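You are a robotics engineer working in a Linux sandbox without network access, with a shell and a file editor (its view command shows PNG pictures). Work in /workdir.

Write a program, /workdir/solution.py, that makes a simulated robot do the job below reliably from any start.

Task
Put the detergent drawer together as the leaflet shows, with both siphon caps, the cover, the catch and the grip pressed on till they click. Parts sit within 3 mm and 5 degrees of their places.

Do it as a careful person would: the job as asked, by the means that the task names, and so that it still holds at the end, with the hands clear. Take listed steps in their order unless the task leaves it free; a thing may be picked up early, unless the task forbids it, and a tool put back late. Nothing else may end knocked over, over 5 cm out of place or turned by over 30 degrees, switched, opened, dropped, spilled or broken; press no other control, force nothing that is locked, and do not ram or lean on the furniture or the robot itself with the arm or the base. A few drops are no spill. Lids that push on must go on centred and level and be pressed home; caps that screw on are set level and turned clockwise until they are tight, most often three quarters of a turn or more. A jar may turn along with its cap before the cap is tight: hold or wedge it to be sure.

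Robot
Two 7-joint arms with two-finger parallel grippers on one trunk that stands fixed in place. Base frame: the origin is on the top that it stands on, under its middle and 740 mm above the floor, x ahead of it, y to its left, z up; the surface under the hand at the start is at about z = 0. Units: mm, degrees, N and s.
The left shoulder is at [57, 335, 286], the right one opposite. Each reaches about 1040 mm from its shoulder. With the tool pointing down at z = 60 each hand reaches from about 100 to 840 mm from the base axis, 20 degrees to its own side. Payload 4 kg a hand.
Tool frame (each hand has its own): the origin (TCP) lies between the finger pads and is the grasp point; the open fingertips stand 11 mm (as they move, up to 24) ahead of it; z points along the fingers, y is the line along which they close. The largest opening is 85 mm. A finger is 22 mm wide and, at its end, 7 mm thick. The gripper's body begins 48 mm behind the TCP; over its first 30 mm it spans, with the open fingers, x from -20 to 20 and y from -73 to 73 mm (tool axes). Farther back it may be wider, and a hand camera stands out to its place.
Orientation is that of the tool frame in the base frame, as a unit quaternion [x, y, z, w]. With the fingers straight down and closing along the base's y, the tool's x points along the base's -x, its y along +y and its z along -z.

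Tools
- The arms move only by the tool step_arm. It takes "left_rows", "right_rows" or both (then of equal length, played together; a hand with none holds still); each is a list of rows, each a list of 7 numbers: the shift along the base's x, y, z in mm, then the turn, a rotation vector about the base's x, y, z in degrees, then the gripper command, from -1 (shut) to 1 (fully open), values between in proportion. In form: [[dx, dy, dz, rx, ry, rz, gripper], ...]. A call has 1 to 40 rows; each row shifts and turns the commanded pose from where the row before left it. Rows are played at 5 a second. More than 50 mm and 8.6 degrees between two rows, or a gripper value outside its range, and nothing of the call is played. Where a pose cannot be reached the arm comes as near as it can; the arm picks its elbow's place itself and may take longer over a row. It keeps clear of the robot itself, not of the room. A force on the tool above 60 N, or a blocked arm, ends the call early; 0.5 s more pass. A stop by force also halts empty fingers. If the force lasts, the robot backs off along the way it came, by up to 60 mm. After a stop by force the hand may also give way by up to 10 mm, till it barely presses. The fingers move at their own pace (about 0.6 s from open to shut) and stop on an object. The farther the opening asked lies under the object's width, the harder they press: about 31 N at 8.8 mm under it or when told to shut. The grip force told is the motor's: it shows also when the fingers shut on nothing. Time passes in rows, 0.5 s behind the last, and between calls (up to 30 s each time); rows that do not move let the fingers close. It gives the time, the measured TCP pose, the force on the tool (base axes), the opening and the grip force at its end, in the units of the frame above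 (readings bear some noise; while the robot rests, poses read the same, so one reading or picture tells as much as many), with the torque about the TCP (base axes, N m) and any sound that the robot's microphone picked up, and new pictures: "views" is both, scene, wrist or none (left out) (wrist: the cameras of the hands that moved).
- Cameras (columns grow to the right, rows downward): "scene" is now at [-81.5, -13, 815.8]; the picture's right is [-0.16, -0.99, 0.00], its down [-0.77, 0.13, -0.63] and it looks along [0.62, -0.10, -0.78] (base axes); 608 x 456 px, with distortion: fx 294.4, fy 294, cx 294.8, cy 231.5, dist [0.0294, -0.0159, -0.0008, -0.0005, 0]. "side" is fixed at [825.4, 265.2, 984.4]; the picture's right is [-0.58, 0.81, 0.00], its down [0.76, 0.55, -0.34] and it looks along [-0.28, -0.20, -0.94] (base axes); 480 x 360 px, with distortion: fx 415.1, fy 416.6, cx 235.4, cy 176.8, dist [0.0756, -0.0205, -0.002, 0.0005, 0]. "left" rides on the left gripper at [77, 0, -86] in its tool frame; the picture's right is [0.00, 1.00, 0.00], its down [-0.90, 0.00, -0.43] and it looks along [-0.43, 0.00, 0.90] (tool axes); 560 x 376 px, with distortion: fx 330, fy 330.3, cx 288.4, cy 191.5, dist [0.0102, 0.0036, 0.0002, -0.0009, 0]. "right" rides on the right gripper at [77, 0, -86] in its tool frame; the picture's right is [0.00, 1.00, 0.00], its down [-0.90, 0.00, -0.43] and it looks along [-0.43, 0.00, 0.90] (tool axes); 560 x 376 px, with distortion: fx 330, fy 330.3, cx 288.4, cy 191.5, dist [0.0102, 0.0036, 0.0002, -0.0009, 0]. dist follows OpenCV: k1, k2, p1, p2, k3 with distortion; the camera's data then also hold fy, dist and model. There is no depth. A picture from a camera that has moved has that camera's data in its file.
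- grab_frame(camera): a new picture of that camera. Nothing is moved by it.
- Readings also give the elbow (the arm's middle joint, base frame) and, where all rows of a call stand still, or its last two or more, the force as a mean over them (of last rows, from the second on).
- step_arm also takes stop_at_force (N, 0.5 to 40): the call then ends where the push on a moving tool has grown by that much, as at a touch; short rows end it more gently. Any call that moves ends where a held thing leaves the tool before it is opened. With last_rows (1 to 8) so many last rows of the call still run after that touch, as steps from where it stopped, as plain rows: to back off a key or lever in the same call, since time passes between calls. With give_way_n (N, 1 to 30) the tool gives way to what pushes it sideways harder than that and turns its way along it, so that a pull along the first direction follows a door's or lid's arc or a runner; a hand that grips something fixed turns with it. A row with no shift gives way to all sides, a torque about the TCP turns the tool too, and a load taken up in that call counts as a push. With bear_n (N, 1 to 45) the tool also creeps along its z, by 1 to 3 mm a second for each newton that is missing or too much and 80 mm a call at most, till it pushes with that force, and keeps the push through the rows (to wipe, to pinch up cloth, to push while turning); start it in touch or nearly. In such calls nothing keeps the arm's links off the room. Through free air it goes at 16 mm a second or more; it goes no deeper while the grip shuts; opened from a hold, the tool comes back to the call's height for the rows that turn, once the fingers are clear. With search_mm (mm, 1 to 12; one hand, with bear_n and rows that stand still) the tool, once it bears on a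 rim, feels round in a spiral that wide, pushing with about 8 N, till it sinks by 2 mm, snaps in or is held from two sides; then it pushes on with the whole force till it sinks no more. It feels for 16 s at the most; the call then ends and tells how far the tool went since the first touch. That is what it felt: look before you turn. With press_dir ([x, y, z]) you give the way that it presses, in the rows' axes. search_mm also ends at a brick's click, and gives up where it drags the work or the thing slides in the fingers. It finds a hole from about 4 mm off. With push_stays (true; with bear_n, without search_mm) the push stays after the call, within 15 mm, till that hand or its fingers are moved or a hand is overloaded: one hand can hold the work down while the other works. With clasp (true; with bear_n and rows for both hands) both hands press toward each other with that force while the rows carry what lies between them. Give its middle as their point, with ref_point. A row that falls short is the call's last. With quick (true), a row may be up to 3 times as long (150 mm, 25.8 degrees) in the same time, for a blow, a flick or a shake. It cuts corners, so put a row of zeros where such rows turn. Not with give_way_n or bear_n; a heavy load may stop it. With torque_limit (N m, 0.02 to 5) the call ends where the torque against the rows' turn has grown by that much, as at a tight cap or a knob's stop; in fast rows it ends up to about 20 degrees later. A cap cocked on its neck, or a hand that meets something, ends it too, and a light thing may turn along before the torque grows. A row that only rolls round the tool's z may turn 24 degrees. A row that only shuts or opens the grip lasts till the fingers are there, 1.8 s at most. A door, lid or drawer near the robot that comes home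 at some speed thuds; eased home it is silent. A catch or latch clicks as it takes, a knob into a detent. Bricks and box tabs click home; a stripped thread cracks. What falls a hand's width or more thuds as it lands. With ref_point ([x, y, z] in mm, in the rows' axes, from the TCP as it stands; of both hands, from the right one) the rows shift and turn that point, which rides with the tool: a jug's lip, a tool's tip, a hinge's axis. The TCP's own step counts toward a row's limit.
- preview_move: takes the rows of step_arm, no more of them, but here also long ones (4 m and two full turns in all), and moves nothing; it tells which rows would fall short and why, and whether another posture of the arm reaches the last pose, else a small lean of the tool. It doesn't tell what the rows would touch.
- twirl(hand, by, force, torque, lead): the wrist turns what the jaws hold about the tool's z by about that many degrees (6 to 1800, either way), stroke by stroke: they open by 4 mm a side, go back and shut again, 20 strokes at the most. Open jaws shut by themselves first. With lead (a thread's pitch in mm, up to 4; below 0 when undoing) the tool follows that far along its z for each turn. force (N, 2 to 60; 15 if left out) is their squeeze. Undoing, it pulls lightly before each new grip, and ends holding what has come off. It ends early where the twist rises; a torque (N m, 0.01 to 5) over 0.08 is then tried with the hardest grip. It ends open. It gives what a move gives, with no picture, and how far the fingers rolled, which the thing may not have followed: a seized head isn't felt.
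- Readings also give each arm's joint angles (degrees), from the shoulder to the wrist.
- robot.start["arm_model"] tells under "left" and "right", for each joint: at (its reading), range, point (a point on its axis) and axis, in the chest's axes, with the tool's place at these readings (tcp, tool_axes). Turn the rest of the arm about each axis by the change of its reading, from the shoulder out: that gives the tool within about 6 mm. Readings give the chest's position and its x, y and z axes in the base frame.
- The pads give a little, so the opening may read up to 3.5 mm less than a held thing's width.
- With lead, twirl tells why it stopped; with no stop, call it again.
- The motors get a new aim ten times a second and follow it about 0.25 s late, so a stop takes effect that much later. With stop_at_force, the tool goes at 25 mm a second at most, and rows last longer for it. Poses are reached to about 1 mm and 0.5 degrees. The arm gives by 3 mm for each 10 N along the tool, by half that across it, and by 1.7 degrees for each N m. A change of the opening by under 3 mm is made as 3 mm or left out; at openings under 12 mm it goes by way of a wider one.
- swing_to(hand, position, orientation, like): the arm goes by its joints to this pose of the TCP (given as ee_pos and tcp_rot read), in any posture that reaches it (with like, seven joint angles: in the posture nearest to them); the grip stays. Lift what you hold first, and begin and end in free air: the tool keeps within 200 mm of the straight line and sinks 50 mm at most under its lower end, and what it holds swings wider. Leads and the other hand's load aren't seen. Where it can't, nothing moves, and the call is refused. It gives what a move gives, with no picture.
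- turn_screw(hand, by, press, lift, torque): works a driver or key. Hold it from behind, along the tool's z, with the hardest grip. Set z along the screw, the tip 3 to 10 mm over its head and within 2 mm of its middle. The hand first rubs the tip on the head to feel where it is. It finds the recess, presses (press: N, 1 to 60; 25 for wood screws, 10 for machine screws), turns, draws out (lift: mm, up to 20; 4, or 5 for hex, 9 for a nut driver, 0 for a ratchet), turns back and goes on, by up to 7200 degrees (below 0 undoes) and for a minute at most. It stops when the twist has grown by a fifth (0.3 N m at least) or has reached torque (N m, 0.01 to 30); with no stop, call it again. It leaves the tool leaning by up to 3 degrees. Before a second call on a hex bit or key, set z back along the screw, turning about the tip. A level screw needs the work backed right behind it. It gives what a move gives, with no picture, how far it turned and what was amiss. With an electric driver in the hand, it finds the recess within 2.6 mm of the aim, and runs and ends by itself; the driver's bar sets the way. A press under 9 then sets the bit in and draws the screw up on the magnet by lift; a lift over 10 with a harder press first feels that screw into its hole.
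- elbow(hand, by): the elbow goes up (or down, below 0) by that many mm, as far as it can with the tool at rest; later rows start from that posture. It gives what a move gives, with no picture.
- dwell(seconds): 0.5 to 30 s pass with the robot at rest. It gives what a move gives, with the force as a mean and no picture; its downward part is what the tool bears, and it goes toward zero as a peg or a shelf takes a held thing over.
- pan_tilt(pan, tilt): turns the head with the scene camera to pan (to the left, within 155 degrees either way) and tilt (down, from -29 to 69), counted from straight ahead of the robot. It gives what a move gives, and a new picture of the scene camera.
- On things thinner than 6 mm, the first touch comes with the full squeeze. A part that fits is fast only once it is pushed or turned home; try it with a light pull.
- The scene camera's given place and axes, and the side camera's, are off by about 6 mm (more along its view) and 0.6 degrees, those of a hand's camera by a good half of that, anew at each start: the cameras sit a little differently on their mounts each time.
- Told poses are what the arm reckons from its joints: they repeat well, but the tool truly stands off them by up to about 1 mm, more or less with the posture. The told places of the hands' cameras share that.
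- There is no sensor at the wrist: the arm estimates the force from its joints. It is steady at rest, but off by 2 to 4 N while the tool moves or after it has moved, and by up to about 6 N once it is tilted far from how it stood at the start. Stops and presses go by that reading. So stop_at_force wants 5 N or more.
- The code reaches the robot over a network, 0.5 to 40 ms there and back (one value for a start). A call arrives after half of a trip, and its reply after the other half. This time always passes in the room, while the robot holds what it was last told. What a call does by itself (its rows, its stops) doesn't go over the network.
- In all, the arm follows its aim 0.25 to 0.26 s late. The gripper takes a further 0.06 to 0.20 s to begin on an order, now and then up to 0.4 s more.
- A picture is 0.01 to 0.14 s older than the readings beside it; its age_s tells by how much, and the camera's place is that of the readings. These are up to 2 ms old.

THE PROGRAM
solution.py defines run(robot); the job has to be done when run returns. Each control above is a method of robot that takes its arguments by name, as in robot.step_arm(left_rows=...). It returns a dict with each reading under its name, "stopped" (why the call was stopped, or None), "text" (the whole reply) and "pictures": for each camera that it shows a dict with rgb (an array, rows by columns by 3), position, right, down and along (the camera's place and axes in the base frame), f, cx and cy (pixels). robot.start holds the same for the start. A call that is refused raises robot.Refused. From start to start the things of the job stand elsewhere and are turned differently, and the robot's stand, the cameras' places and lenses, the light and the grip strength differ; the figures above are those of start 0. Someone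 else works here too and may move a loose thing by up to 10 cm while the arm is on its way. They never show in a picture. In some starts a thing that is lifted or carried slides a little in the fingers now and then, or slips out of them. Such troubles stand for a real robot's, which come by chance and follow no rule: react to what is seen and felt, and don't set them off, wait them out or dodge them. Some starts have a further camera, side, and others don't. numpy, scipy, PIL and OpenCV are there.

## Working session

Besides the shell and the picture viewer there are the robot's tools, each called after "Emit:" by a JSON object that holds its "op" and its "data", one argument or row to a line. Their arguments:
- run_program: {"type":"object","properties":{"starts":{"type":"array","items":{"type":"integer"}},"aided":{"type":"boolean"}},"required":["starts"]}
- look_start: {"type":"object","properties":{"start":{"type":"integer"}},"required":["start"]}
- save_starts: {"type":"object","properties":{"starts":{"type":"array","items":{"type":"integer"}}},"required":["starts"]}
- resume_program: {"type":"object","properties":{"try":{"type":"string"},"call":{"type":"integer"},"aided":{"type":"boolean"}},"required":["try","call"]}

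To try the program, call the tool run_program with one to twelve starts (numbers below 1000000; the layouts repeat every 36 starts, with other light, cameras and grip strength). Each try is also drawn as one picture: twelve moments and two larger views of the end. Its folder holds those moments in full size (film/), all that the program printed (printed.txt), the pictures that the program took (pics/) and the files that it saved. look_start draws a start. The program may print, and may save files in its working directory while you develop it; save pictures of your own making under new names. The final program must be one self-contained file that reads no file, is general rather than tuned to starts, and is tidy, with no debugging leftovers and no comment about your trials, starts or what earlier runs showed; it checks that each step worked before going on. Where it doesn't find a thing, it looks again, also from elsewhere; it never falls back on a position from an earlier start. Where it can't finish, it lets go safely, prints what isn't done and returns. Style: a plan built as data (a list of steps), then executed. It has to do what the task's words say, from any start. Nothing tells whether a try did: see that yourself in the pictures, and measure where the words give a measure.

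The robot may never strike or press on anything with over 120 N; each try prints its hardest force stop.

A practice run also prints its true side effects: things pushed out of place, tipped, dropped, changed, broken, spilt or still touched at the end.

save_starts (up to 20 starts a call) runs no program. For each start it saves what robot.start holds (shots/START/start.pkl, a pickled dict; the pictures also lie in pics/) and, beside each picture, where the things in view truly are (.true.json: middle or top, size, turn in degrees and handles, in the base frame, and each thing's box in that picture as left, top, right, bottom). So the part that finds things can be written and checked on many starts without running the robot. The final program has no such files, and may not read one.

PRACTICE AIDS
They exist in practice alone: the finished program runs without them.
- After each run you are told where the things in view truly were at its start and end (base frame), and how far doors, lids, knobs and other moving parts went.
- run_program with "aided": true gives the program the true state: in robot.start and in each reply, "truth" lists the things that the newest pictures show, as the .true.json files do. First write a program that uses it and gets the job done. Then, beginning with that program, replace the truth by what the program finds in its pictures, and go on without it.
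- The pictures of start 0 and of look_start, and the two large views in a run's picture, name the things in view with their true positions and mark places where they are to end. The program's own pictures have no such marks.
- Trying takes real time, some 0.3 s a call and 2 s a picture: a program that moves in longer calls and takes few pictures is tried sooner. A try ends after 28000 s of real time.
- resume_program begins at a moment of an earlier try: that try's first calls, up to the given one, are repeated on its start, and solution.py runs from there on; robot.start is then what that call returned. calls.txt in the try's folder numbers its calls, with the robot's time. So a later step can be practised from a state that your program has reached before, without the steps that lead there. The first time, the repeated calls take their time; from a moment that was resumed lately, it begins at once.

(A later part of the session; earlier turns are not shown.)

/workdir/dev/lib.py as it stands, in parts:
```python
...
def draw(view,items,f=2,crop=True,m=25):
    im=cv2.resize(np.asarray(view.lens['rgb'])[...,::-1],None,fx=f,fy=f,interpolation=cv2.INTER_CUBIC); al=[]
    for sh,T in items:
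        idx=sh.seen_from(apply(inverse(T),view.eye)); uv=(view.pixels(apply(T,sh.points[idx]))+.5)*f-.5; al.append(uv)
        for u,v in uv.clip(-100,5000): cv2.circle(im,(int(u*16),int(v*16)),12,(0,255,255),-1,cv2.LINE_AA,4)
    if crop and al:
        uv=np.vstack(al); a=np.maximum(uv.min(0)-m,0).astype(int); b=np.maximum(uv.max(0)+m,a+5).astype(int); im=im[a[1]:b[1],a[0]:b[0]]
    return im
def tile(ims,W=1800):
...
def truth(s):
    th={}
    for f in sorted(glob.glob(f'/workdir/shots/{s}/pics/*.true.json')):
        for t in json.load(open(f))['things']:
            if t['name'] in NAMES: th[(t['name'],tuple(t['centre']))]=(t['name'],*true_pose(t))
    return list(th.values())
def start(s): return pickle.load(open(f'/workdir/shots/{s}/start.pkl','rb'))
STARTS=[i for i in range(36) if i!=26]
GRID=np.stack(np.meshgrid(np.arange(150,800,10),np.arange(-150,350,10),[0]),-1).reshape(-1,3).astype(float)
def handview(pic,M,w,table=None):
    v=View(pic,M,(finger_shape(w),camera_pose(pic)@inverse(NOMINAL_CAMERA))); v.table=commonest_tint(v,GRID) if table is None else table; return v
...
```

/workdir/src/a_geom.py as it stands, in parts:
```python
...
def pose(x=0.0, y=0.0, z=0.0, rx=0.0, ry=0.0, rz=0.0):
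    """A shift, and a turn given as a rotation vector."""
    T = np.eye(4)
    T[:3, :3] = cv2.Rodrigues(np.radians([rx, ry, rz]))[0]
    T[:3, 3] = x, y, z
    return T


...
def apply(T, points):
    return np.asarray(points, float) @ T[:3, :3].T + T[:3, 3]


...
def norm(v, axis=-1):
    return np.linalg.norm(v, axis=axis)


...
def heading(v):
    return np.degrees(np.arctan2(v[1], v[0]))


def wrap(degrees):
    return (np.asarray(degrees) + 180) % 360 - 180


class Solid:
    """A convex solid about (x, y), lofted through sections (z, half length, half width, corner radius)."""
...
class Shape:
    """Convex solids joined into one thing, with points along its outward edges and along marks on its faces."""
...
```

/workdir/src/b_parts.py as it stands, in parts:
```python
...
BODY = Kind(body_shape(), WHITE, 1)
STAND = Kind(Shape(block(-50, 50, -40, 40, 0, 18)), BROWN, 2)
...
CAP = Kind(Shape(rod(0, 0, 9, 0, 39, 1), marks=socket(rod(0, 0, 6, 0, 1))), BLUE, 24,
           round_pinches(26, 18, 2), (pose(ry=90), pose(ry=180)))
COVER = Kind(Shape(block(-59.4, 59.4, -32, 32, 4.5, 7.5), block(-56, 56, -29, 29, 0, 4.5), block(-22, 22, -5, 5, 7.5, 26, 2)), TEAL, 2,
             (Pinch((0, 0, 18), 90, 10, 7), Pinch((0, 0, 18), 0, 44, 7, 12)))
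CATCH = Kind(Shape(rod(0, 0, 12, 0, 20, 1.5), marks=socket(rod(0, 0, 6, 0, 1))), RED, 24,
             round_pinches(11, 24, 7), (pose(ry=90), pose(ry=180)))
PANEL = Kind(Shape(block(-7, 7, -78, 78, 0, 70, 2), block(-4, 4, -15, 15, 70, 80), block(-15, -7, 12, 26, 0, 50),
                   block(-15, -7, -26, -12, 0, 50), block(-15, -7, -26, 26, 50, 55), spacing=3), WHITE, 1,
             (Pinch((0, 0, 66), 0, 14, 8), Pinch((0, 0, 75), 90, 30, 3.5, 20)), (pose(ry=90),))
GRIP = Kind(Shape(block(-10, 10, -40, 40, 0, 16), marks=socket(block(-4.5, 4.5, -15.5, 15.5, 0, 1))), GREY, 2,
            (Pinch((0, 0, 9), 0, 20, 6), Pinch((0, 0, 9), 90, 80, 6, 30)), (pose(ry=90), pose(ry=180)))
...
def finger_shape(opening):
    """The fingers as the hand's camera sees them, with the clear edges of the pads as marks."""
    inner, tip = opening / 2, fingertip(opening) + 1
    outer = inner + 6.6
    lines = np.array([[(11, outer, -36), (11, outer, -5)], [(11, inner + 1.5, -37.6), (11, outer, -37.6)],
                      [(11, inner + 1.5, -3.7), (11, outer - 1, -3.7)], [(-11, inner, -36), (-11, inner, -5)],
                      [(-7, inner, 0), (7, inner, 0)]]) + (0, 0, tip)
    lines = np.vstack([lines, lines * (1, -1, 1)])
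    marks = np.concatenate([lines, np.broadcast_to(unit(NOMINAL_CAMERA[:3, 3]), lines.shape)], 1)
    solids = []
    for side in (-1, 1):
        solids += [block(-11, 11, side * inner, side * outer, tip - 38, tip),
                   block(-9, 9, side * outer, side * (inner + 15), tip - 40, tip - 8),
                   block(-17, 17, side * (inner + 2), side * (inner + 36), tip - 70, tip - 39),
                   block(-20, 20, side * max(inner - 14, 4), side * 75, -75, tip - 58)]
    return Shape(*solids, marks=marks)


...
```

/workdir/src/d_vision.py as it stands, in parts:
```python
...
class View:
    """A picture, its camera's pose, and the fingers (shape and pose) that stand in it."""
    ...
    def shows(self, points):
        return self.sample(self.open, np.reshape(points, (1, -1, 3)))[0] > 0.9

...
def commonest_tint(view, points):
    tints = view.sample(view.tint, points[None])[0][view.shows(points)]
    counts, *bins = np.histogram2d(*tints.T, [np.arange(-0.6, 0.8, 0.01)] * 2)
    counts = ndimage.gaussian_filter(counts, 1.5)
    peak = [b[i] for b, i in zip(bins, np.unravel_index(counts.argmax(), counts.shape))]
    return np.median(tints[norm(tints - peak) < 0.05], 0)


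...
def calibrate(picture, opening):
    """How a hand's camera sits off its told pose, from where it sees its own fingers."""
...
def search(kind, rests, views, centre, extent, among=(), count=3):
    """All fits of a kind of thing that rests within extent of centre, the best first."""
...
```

View /workdir/pics/a.png

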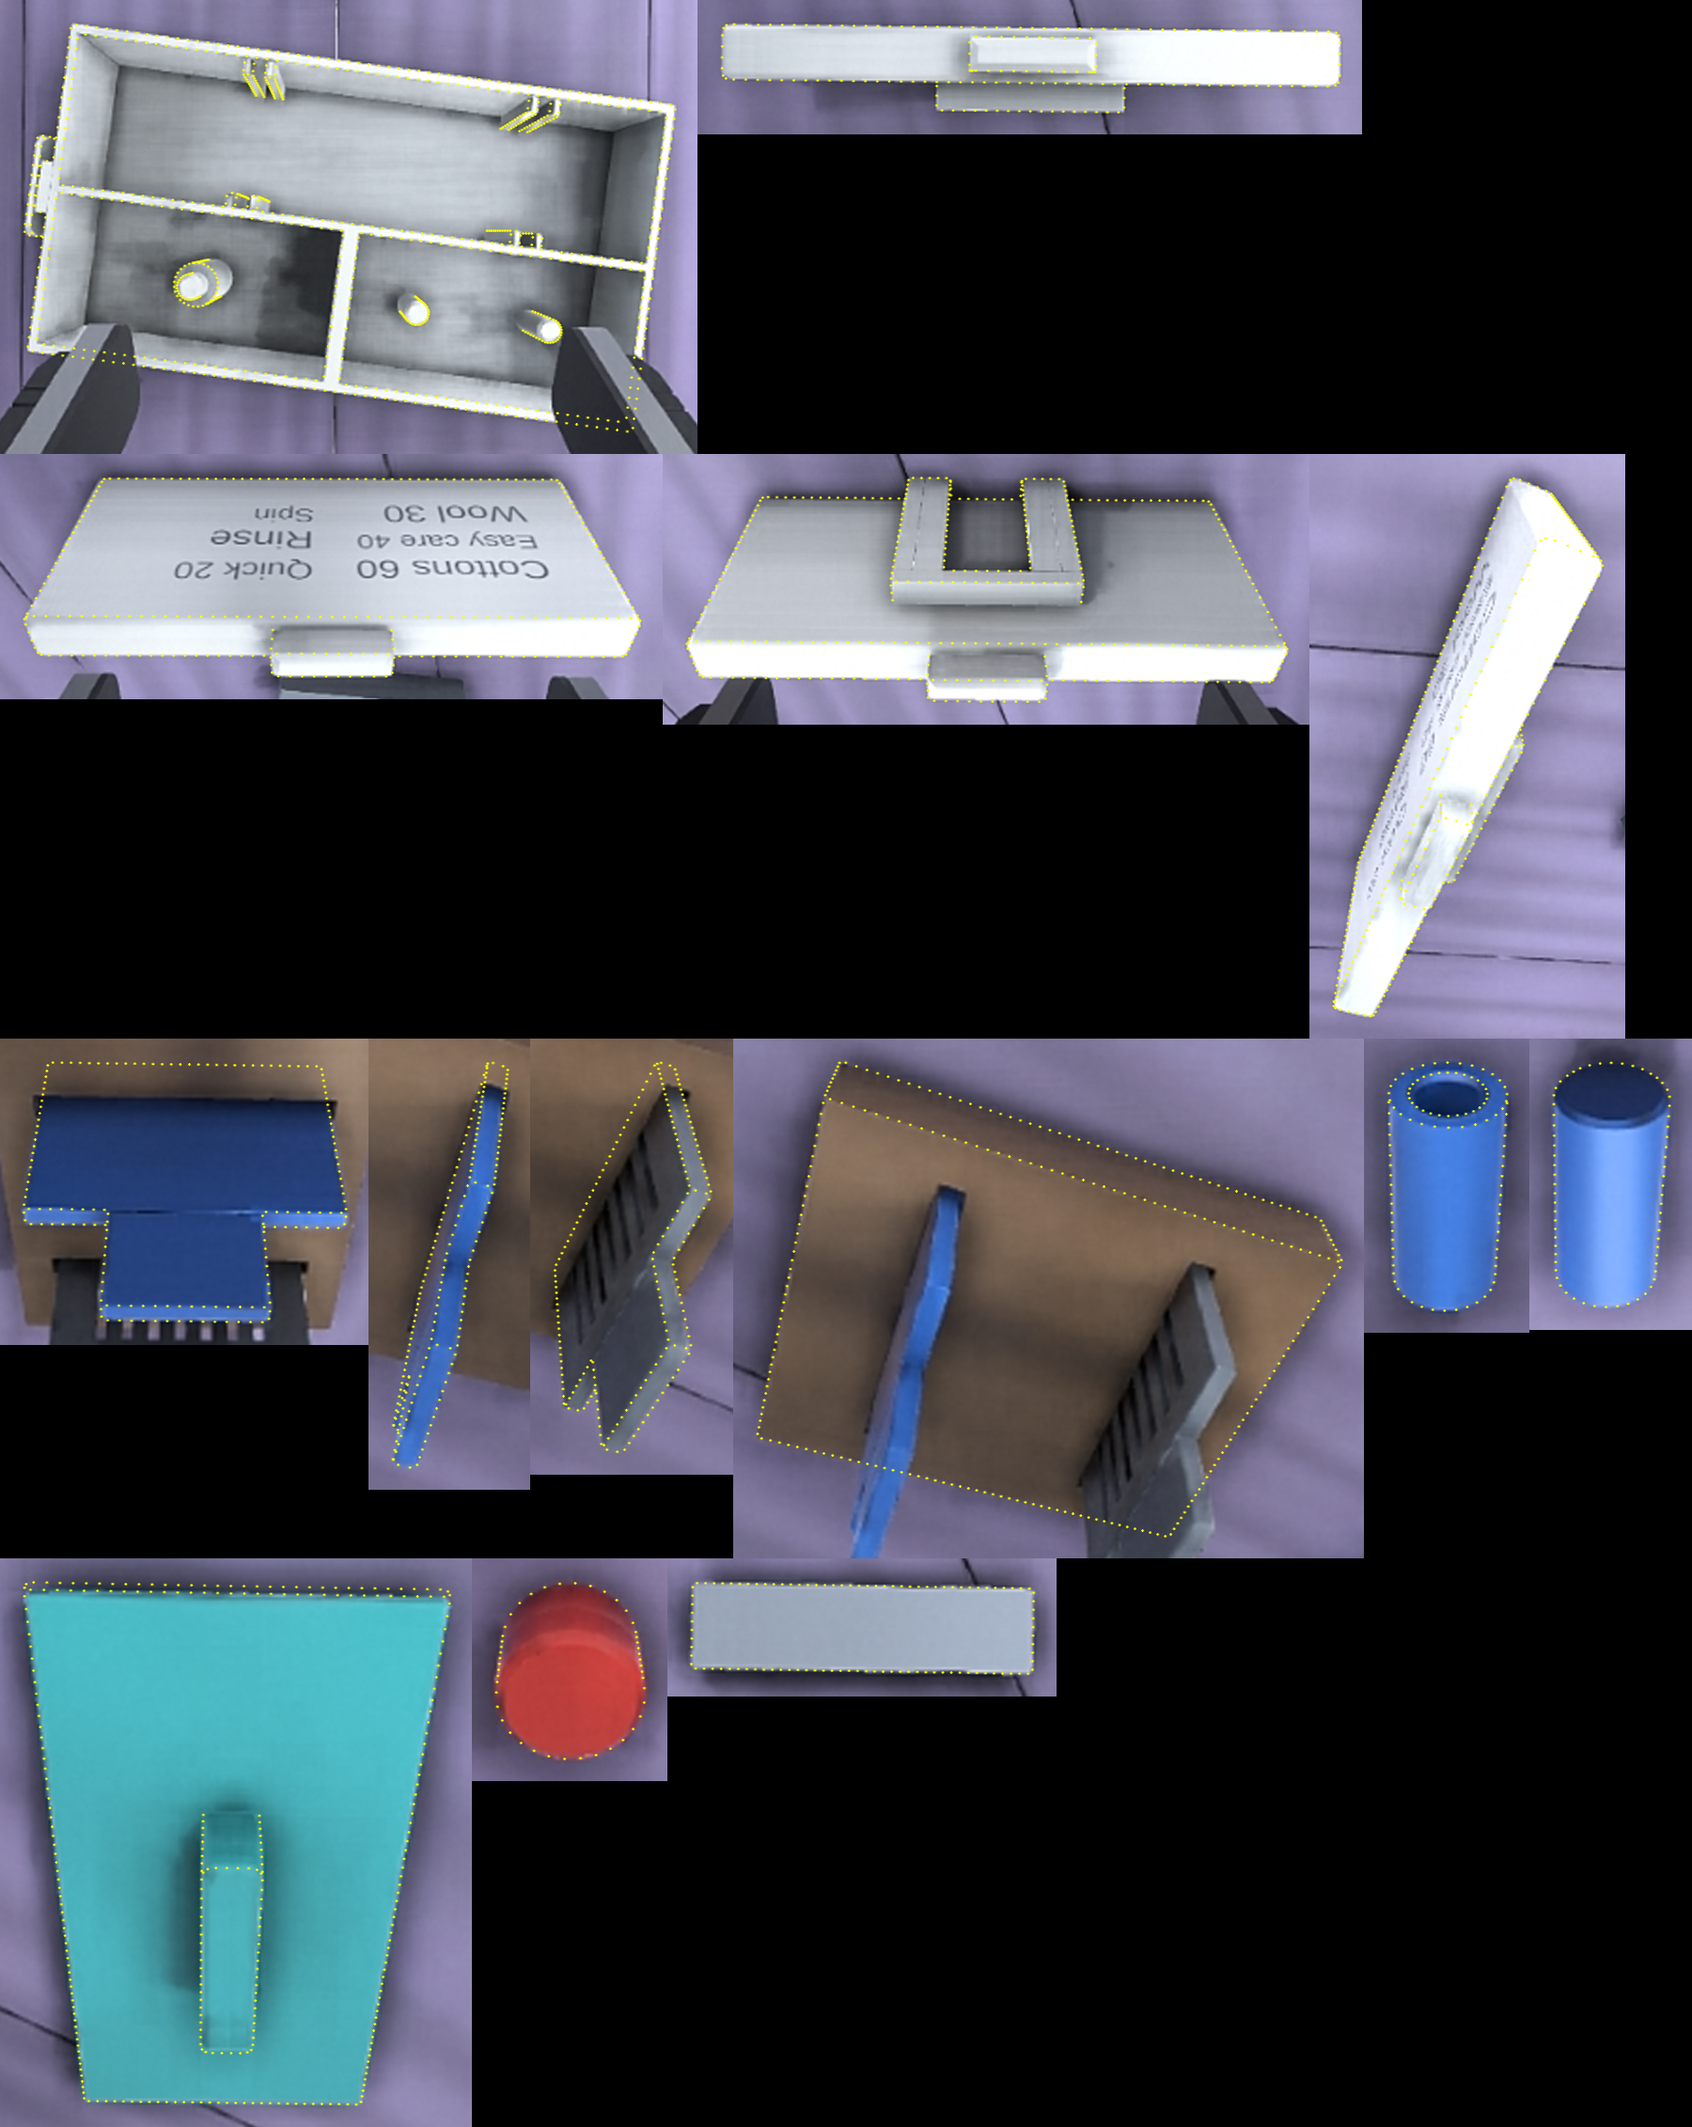

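View /workdir/pics/b.png

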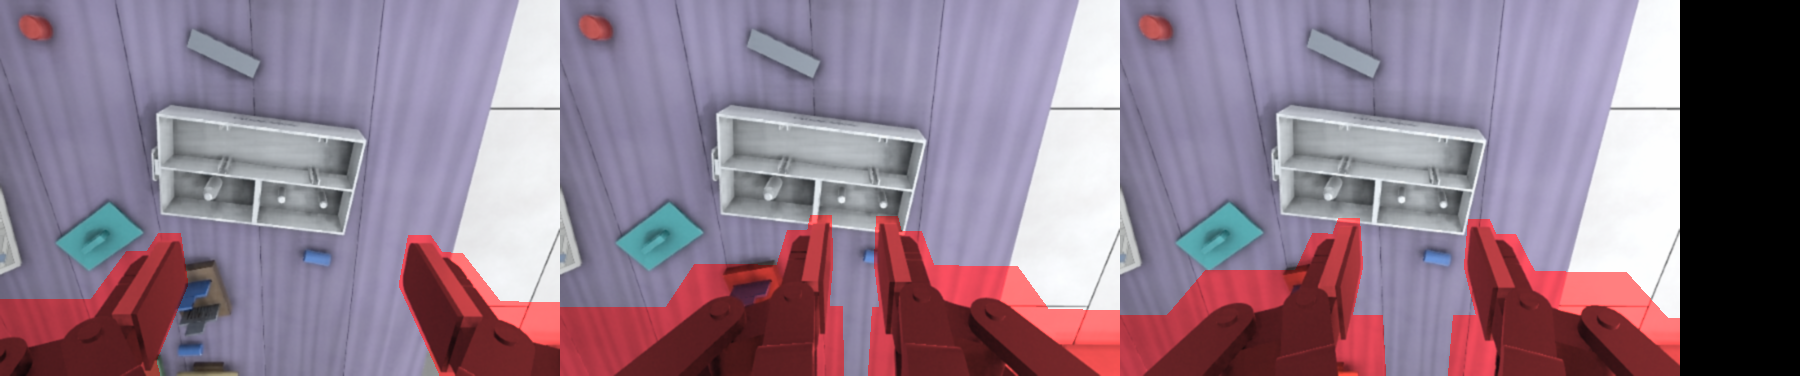

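```bash
cd /workdir; sed -i 's/block(-17, 17, side \* (inner + 2), side \* (inner + 36), tip - 70, tip - 39)/block(-14, 14, side * (inner + 2), side * (inner + 32), tip - 70, tip - 43)/; s/block(-20, 20, side \* max(inner - 14, 4), side \* 75, -75, tip - 58)/block(-17, 17, side * max(inner - 8, 6), side * 70, -75, tip - 62)/' src/b_parts.py
cat > dev/t2.py <<'E'
exec(open('/workdir/dev/lib.py').read())
stats={}; t0=time.time()
for s in STARTS[int(sys.argv[1])::2]:
    D=start(s); TR=truth(s); vs=[]
    for h in('left','right'):
        M,sup=calibrate(D['pictures'][h],85.1)
        if sup<.9: print(s,h,'calib',sup)
        v=handview(D['pictures'][h],M,85.1); c=v.tint.reshape(-1,2); 
        vv=View(D['pictures'][h]); vv.open*=(v.tint[...,1]>.1)*v.open; v.table=commonest_tint(vv,GRID); vs.append(v)
    for k,nm in((BODY,'body'),(STAND,'stand'),(COVER,'cover'),(CATCH,'catch'),(CAP,'cap'),(GRIP,'grip'),(PANEL,'panel')):
        fs=search(k,[k.rests[k is CAP]],vs,np.array([450,100,0.]),520,count=5)
        tr=[T for n,kk,T in TR if kk is k]; vis=[T for T in tr if max(v.shows(apply(T,k.shape.points)).mean() for v in vs)>(.7 if k is BODY else .9)]
        mid=lambda T:apply(T,k.shape.middle)
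        good=[f for f in fs if any(norm(mid(f.pose)-mid(T))<12 for T in tr)]; bad=[f for f in fs if not any(norm(mid(f.pose)-mid(T))<12 for T in tr)]
        for T in vis:
            g=[f for f in good if norm(mid(f.pose)-mid(T))<12]
            if not g: print(s,nm,'MISSED',mid(T)); continue
            yaw=wrap(heading(g[0].pose[:3,2 if k is CAP else 0])-heading(T[:3,2 if k is CAP else 0])); 
            if k.turns==2: yaw=wrap(2*yaw)/2
            if k is CATCH: yaw=0
            stats.setdefault(nm,[]).append([norm((mid(g[0].pose)-mid(T))[:2]),abs(yaw),g[0].support,g[0].score-(g[1].score if len(g)>1 else 0)])
            if abs(yaw)>5: print(s,nm,'yaw',round(yaw),[(round(f.support,2),int(f.score)) for f in g])
        for f in bad[:1]:
            if f.support>.6: print(s,nm,'false',mid(f.pose).round(),round(f.support,2),int(f.score),'vs',[int(g.score) for g in good[:1]])
for k,a in stats.items(): a=np.array(a); print(k,len(a),'med',np.median(a,0),'max',a.max(0),'min',a.min(0))
print(time.time()-t0)
E
export OMP_NUM_THREADS=1; (python dev/t2.py 0 > /tmp/o0 &  python dev/t2.py 1 > /tmp/o1; wait); cat /tmp/o0 /tmp/o1
```

```text
0 cap yaw -9 [(0.65, 27), (0.64, 25), (0.63, 25), (0.55, 18), (0.55, 18), (0.55, 18)]
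0 cap false [714.  -4.  11.] 0.63 22 vs [27]
0 grip false [375.  84.  12.] 0.71 111 vs [148]
2 stand false [861.  -0.   9.] 0.66 50 vs []
2 catch false [ 631. -370.   10.] 0.77 17 vs []
2 grip false [353. 171.   8.] 0.83 57 vs []
2 panel false [ 467. -261.   40.] 0.61 127 vs []
4 stand false [934.  -1.   8.] 0.66 39 vs [174]
4 catch false [ 782. -310.   10.] 0.77 17 vs []
4 cap yaw -179 [(0.78, 79), (0.78, 79), (0.92, 74), (0.92, 73)]
4 cap yaw 180 [(0.91, 44), (0.91, 44), (0.91, 44), (0.84, 43), (0.84, 43), (0.84, 43)]
4 grip false [505. 254.   8.] 0.69 72 vs []
6 stand MISSED [745.  23.   9.]
6 catch false [ 622. -329.   10.] 0.7 17 vs []
6 cap yaw 178 [(0.81, 26), (0.8, 26)]
8 stand false [721.  97.   8.] 0.73 93 vs []
8 cap yaw -180 [(0.86, 104), (0.86, 103), (0.98, 92), (0.98, 92)]
8 cap false [723. 104.   9.] 0.73 19 vs [104]
10 cap yaw 180 [(0.72, 71), (0.72, 71), (0.75, 53), (0.75, 53)]
10 cap false [ 403. -414.    8.] 0.6 26 vs [71]
10 panel false [395. 208.  40.] 0.63 107 vs []
14 stand false [931.   3.   9.] 0.65 20 vs [174]
16 stand false [624. 569.   9.] 0.65 69 vs [151]
16 catch false [749.  35.  11.] 1.0 16 vs [46]
16 cap false [438. 503.   9.] 0.83 40 vs [76]
18 catch false [ 709. -284.   10.] 0.69 8 vs [29]
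20 stand MISSED [702. -60.   9.]
20 stand false [378. 440.   9.] 0.61 43 vs []
20 cap yaw -179 [(0.89, 30), (0.74, 30), (0.72, 28), (0.73, 18)]
20 cap false [729. -41.   9.] 0.78 25 vs [91]
22 stand MISSED [739. -49.   9.]
22 cap yaw 179 [(0.78, 58), (0.67, 53)]
22 cap yaw 180 [(0.65, 38), (0.62, 37)]
22 cap false [772. -45.   9.] 0.7 21 vs [58]
22 grip false [507. 250.   8.] 0.78 98 vs []
22 panel false [513. 211.  39.] 0.62 146 vs []
24 stand false [902.  61.   9.] 0.73 37 vs [132]
24 catch false [ 790. -277.   10.] 0.61 10 vs [22]
24 cap yaw -180 [(0.86, 88), (0.86, 87), (0.94, 78), (0.94, 78)]
24 cap yaw 180 [(0.83, 66), (0.81, 62), (0.97, 61), (0.8, 60), (0.9, 52), (0.9, 52)]
24 grip false [603. 123.  10.] 0.62 80 vs []
24 panel false [442. 243.  40.] 0.66 146 vs []
27 body MISSED [623.86 218.94  26.  ]
27 cap yaw -180 [(0.75, 44), (0.85, 43), (0.75, 43), (0.75, 43), (0.85, 42), (0.85, 42)]
27 cap yaw 179 [(0.9, 91), (0.96, 77)]
27 cap false [713.  -3.   9.] 0.62 10 vs [91]
27 panel false [ 354. -276.   40.] 0.69 165 vs []
29 stand false [632. 566.   9.] 0.64 68 vs [265]
29 cover false [319. 185.  13.] 0.63 95 vs [279]
29 catch false [751. 238.  10.] 0.77 8 vs [47]
29 cap yaw 180 [(0.9, 55), (0.87, 44)]
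29 grip false [871. -11.   8.] 0.64 15 vs [62]
31 cap yaw 180 [(0.83, 39), (0.82, 38), (0.96, 35), (0.95, 34)]
33 stand false [935.  -3.   9.] 0.67 40 vs []
33 cap false [815.  69.  10.] 0.65 24 vs [84]
33 grip false [341. 104.   8.] 0.75 54 vs [152]
35 body yaw -179 [(0.7, 738), (0.5, 143)]
35 stand false [844. -14.   9.] 0.64 87 vs [214]
35 catch false [ 572. -300.   10.] 0.78 21 vs [67]
35 cap false [655. -28.   9.] 0.61 17 vs [83]
35 grip false [504. 224.   7.] 0.75 80 vs []
body 15 med [  1.06   0.3    0.85 540.66] max [   8.31  179.4     0.96 1413.68] min [  0.37   0.04   0.68 165.03]
cover 15 med [  1.18   0.22   0.84 334.73] max [  2.34   0.41   0.98 549.38] min [  0.42   0.02   0.7  200.18]
catch 12 med [1.13 0.   0.95 0.59] max [ 2.45  0.    1.   10.41] min [0.6  0.   0.82 0.  ]
cap 31 med [1.43 2.89 0.83 1.08] max [  3.61 179.97   1.    18.38] min [0.09 0.   0.65 0.  ]
grip 8 med [ 1.14  0.46  0.81 38.27] max [ 2.26  0.59  1.   80.98] min [ 0.25  0.16  0.73 10.7 ]
stand 3 med [  1.04   0.38   0.87 174.55] max [  2.38   0.64   0.89 265.48] min [  0.72   0.17   0.8  151.1 ]
panel 1 med [  0.63   0.35   0.85 552.91] max [  0.63   0.35   0.85 552.91] min [  0.63   0.35   0.85 552.91]
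169.14029455184937
1 cap false [662. 100.   9.] 0.64 13 vs [90]
3 stand yaw -90 [(0.46, 2)]
3 cap yaw -180 [(0.89, 44), (0.89, 44), (0.88, 43), (0.98, 35), (0.98, 35), (0.98, 35)]
5 catch false [ 770. -305.   10.] 0.64 10 vs [33]
5 cap yaw 179 [(0.86, 33), (0.85, 28)]
5 cap false [803. -47.   9.] 0.65 13 vs [53]
7 cover false [600. -82.  12.] 0.6 65 vs [206]
9 cover false [424. 417.  13.] 0.6 90 vs [315]
9 cap yaw 180 [(0.92, 59), (0.99, 47)]
9 cap yaw 180 [(0.72, 62), (0.87, 59)]
9 cap false [708.  70.  10.] 0.62 11 vs [62]
9 grip false [286. 182.   8.] 0.69 76 vs [202]
9 panel false [294. 200.  41.] 0.73 217 vs [327]
11 cap yaw 179 [(0.84, 81), (0.84, 81), (0.84, 81), (0.74, 74), (0.74, 73), (0.73, 73)]
11 cap false [709.  61.   9.] 0.66 17 vs [81]
11 grip false [468. 199.   9.] 0.65 75 vs []
13 stand false [718. -67.   9.] 0.78 99 vs []
13 cap yaw 178 [(0.87, 74), (0.87, 74), (0.96, 69), (0.91, 62)]
13 cap false [704. -72.   9.] 0.65 18 vs [74]
13 grip false [361.   4.  10.] 0.77 157 vs []
15 stand false [662. -22.   9.] 0.78 216 vs []
15 cap yaw -179 [(1.0, 46), (0.99, 45)]
15 grip false [293.  36.   7.] 0.75 69 vs []
15 panel false [ 648. -251.   40.] 0.61 41 vs []
17 stand false [550. 573.   9.] 0.67 88 vs [195]
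17 cap yaw -180 [(1.0, 58), (1.0, 58), (0.98, 56), (0.97, 56)]
17 cap false [745. -43.   9.] 0.71 17 vs [58]
19 body MISSED [568.03 119.85  26.  ]
19 stand false [810.  49.   8.] 1.0 87 vs []
19 cap yaw -180 [(0.83, 46), (0.82, 45), (0.82, 45), (0.97, 43), (0.97, 43), (0.96, 43)]
19 cap yaw 179 [(0.87, 95), (0.84, 86)]
19 cap false [806.  38.   9.] 1.0 13 vs [95]
21 stand MISSED [ 706. -128.    9.]
21 cap yaw -180 [(0.83, 102), (0.83, 102), (0.96, 97), (0.96, 97)]
21 cap false [ 729. -117.    9.] 0.68 23 vs [102]
21 grip false [408. 213.   8.] 0.62 44 vs [138]
23 stand false [835.  -1.  10.] 0.69 36 vs [276]
23 cover false [ 410. -167.   12.] 0.67 101 vs [191]
23 catch false [ 671. -321.   10.] 0.62 11 vs [74]
23 grip false [321. 202.   7.] 0.87 70 vs []
25 body MISSED [579.91 184.88  26.  ]
25 cap yaw 179 [(0.97, 42), (0.96, 36)]
28 catch false [ 708. -305.   10.] 0.75 17 vs [88]
28 cap false [685.   4.   9.] 0.64 16 vs [108]
28 grip false [491.  27.   8.] 0.63 88 vs []
30 cap yaw 180 [(0.89, 40), (0.94, 38)]
30 cap false [756. 102.   9.] 0.8 27 vs [40]
32 cap yaw -179 [(0.81, 86), (0.8, 84), (0.8, 84), (0.93, 76), (0.93, 76), (0.93, 76)]
32 cap yaw -180 [(0.99, 50), (0.96, 40)]
32 grip false [485. 204.   8.] 0.77 89 vs []
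34 catch false [691. 289.  10.] 0.63 6 vs [38]
34 cap yaw 179 [(0.96, 67), (0.99, 50)]
34 cap false [462. 616.   9.] 0.62 16 vs [67]
34 grip false [339. 585.   8.] 0.93 86 vs [103]
stand 6 med [  1.35   0.25   0.89 177.25] max [ 10.53  89.83   0.94 276.99] min [0.22 0.03 0.46 2.86]
catch 12 med [1.39 0.   0.97 0.33] max [3.09 0.   1.   6.01] min [0.32 0.   0.84 0.01]
cap 32 med [ 1.23 89.71  0.89  1.87] max [  8.74 179.94   1.    16.8 ] min [0.32 0.02 0.72 0.  ]
body 10 med [  0.96   0.29   0.91 664.87] max [  4.17   0.51   0.94 997.07] min [  0.02   0.1    0.75 123.58]
cover 13 med [  1.6    0.22   0.85 315.78] max [  4.16   0.43   0.95 481.54] min [  0.27   0.08   0.64 185.51]
grip 7 med [ 1.24  0.27  0.81 34.25] max [  2.6    0.67   0.88 202.81] min [ 0.57  0.03  0.68 25.48]
panel 4 med [  0.56   0.3    0.85 122.79] max [  0.99   0.38   0.9  327.92] min [ 0.32  0.19  0.79 87.76]
159.36135458946228
```

```bash
cd /workdir; cat > dev/t3.py <<'E'
exec(open('/workdir/dev/lib.py').read())
ims=[]
def leaf(top,front=96.5):
    s=Solid(0,0,[(0,210,96.5,0),(265,210,2,0)],np.array([[1,0,0,0],[0,1,top/265,0],[0,0,1,0],[0,0,0,1.]])); return Shape(s,spacing=8)
for s,c in ((0,'side'),(9,'side'),(17,'scene'),(12,'scene'),(9,'right'),(3,'side')):
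    D=start(s); T=[q[2] for q in truth(s) if q[1] is LEAFLET][0]; v=View(D['pictures'][c]); sh=leaf(45)
    im=draw(v,[(sh,T)],2,m=60); ims.append(cv2.resize(im,None,fx=440/im.shape[0],fy=440/im.shape[0],interpolation=cv2.INTER_AREA))
cv2.imwrite('/workdir/pics/a.png',tile(ims,1600))
E
python dev/t3.py
```

```text
(no output)
```

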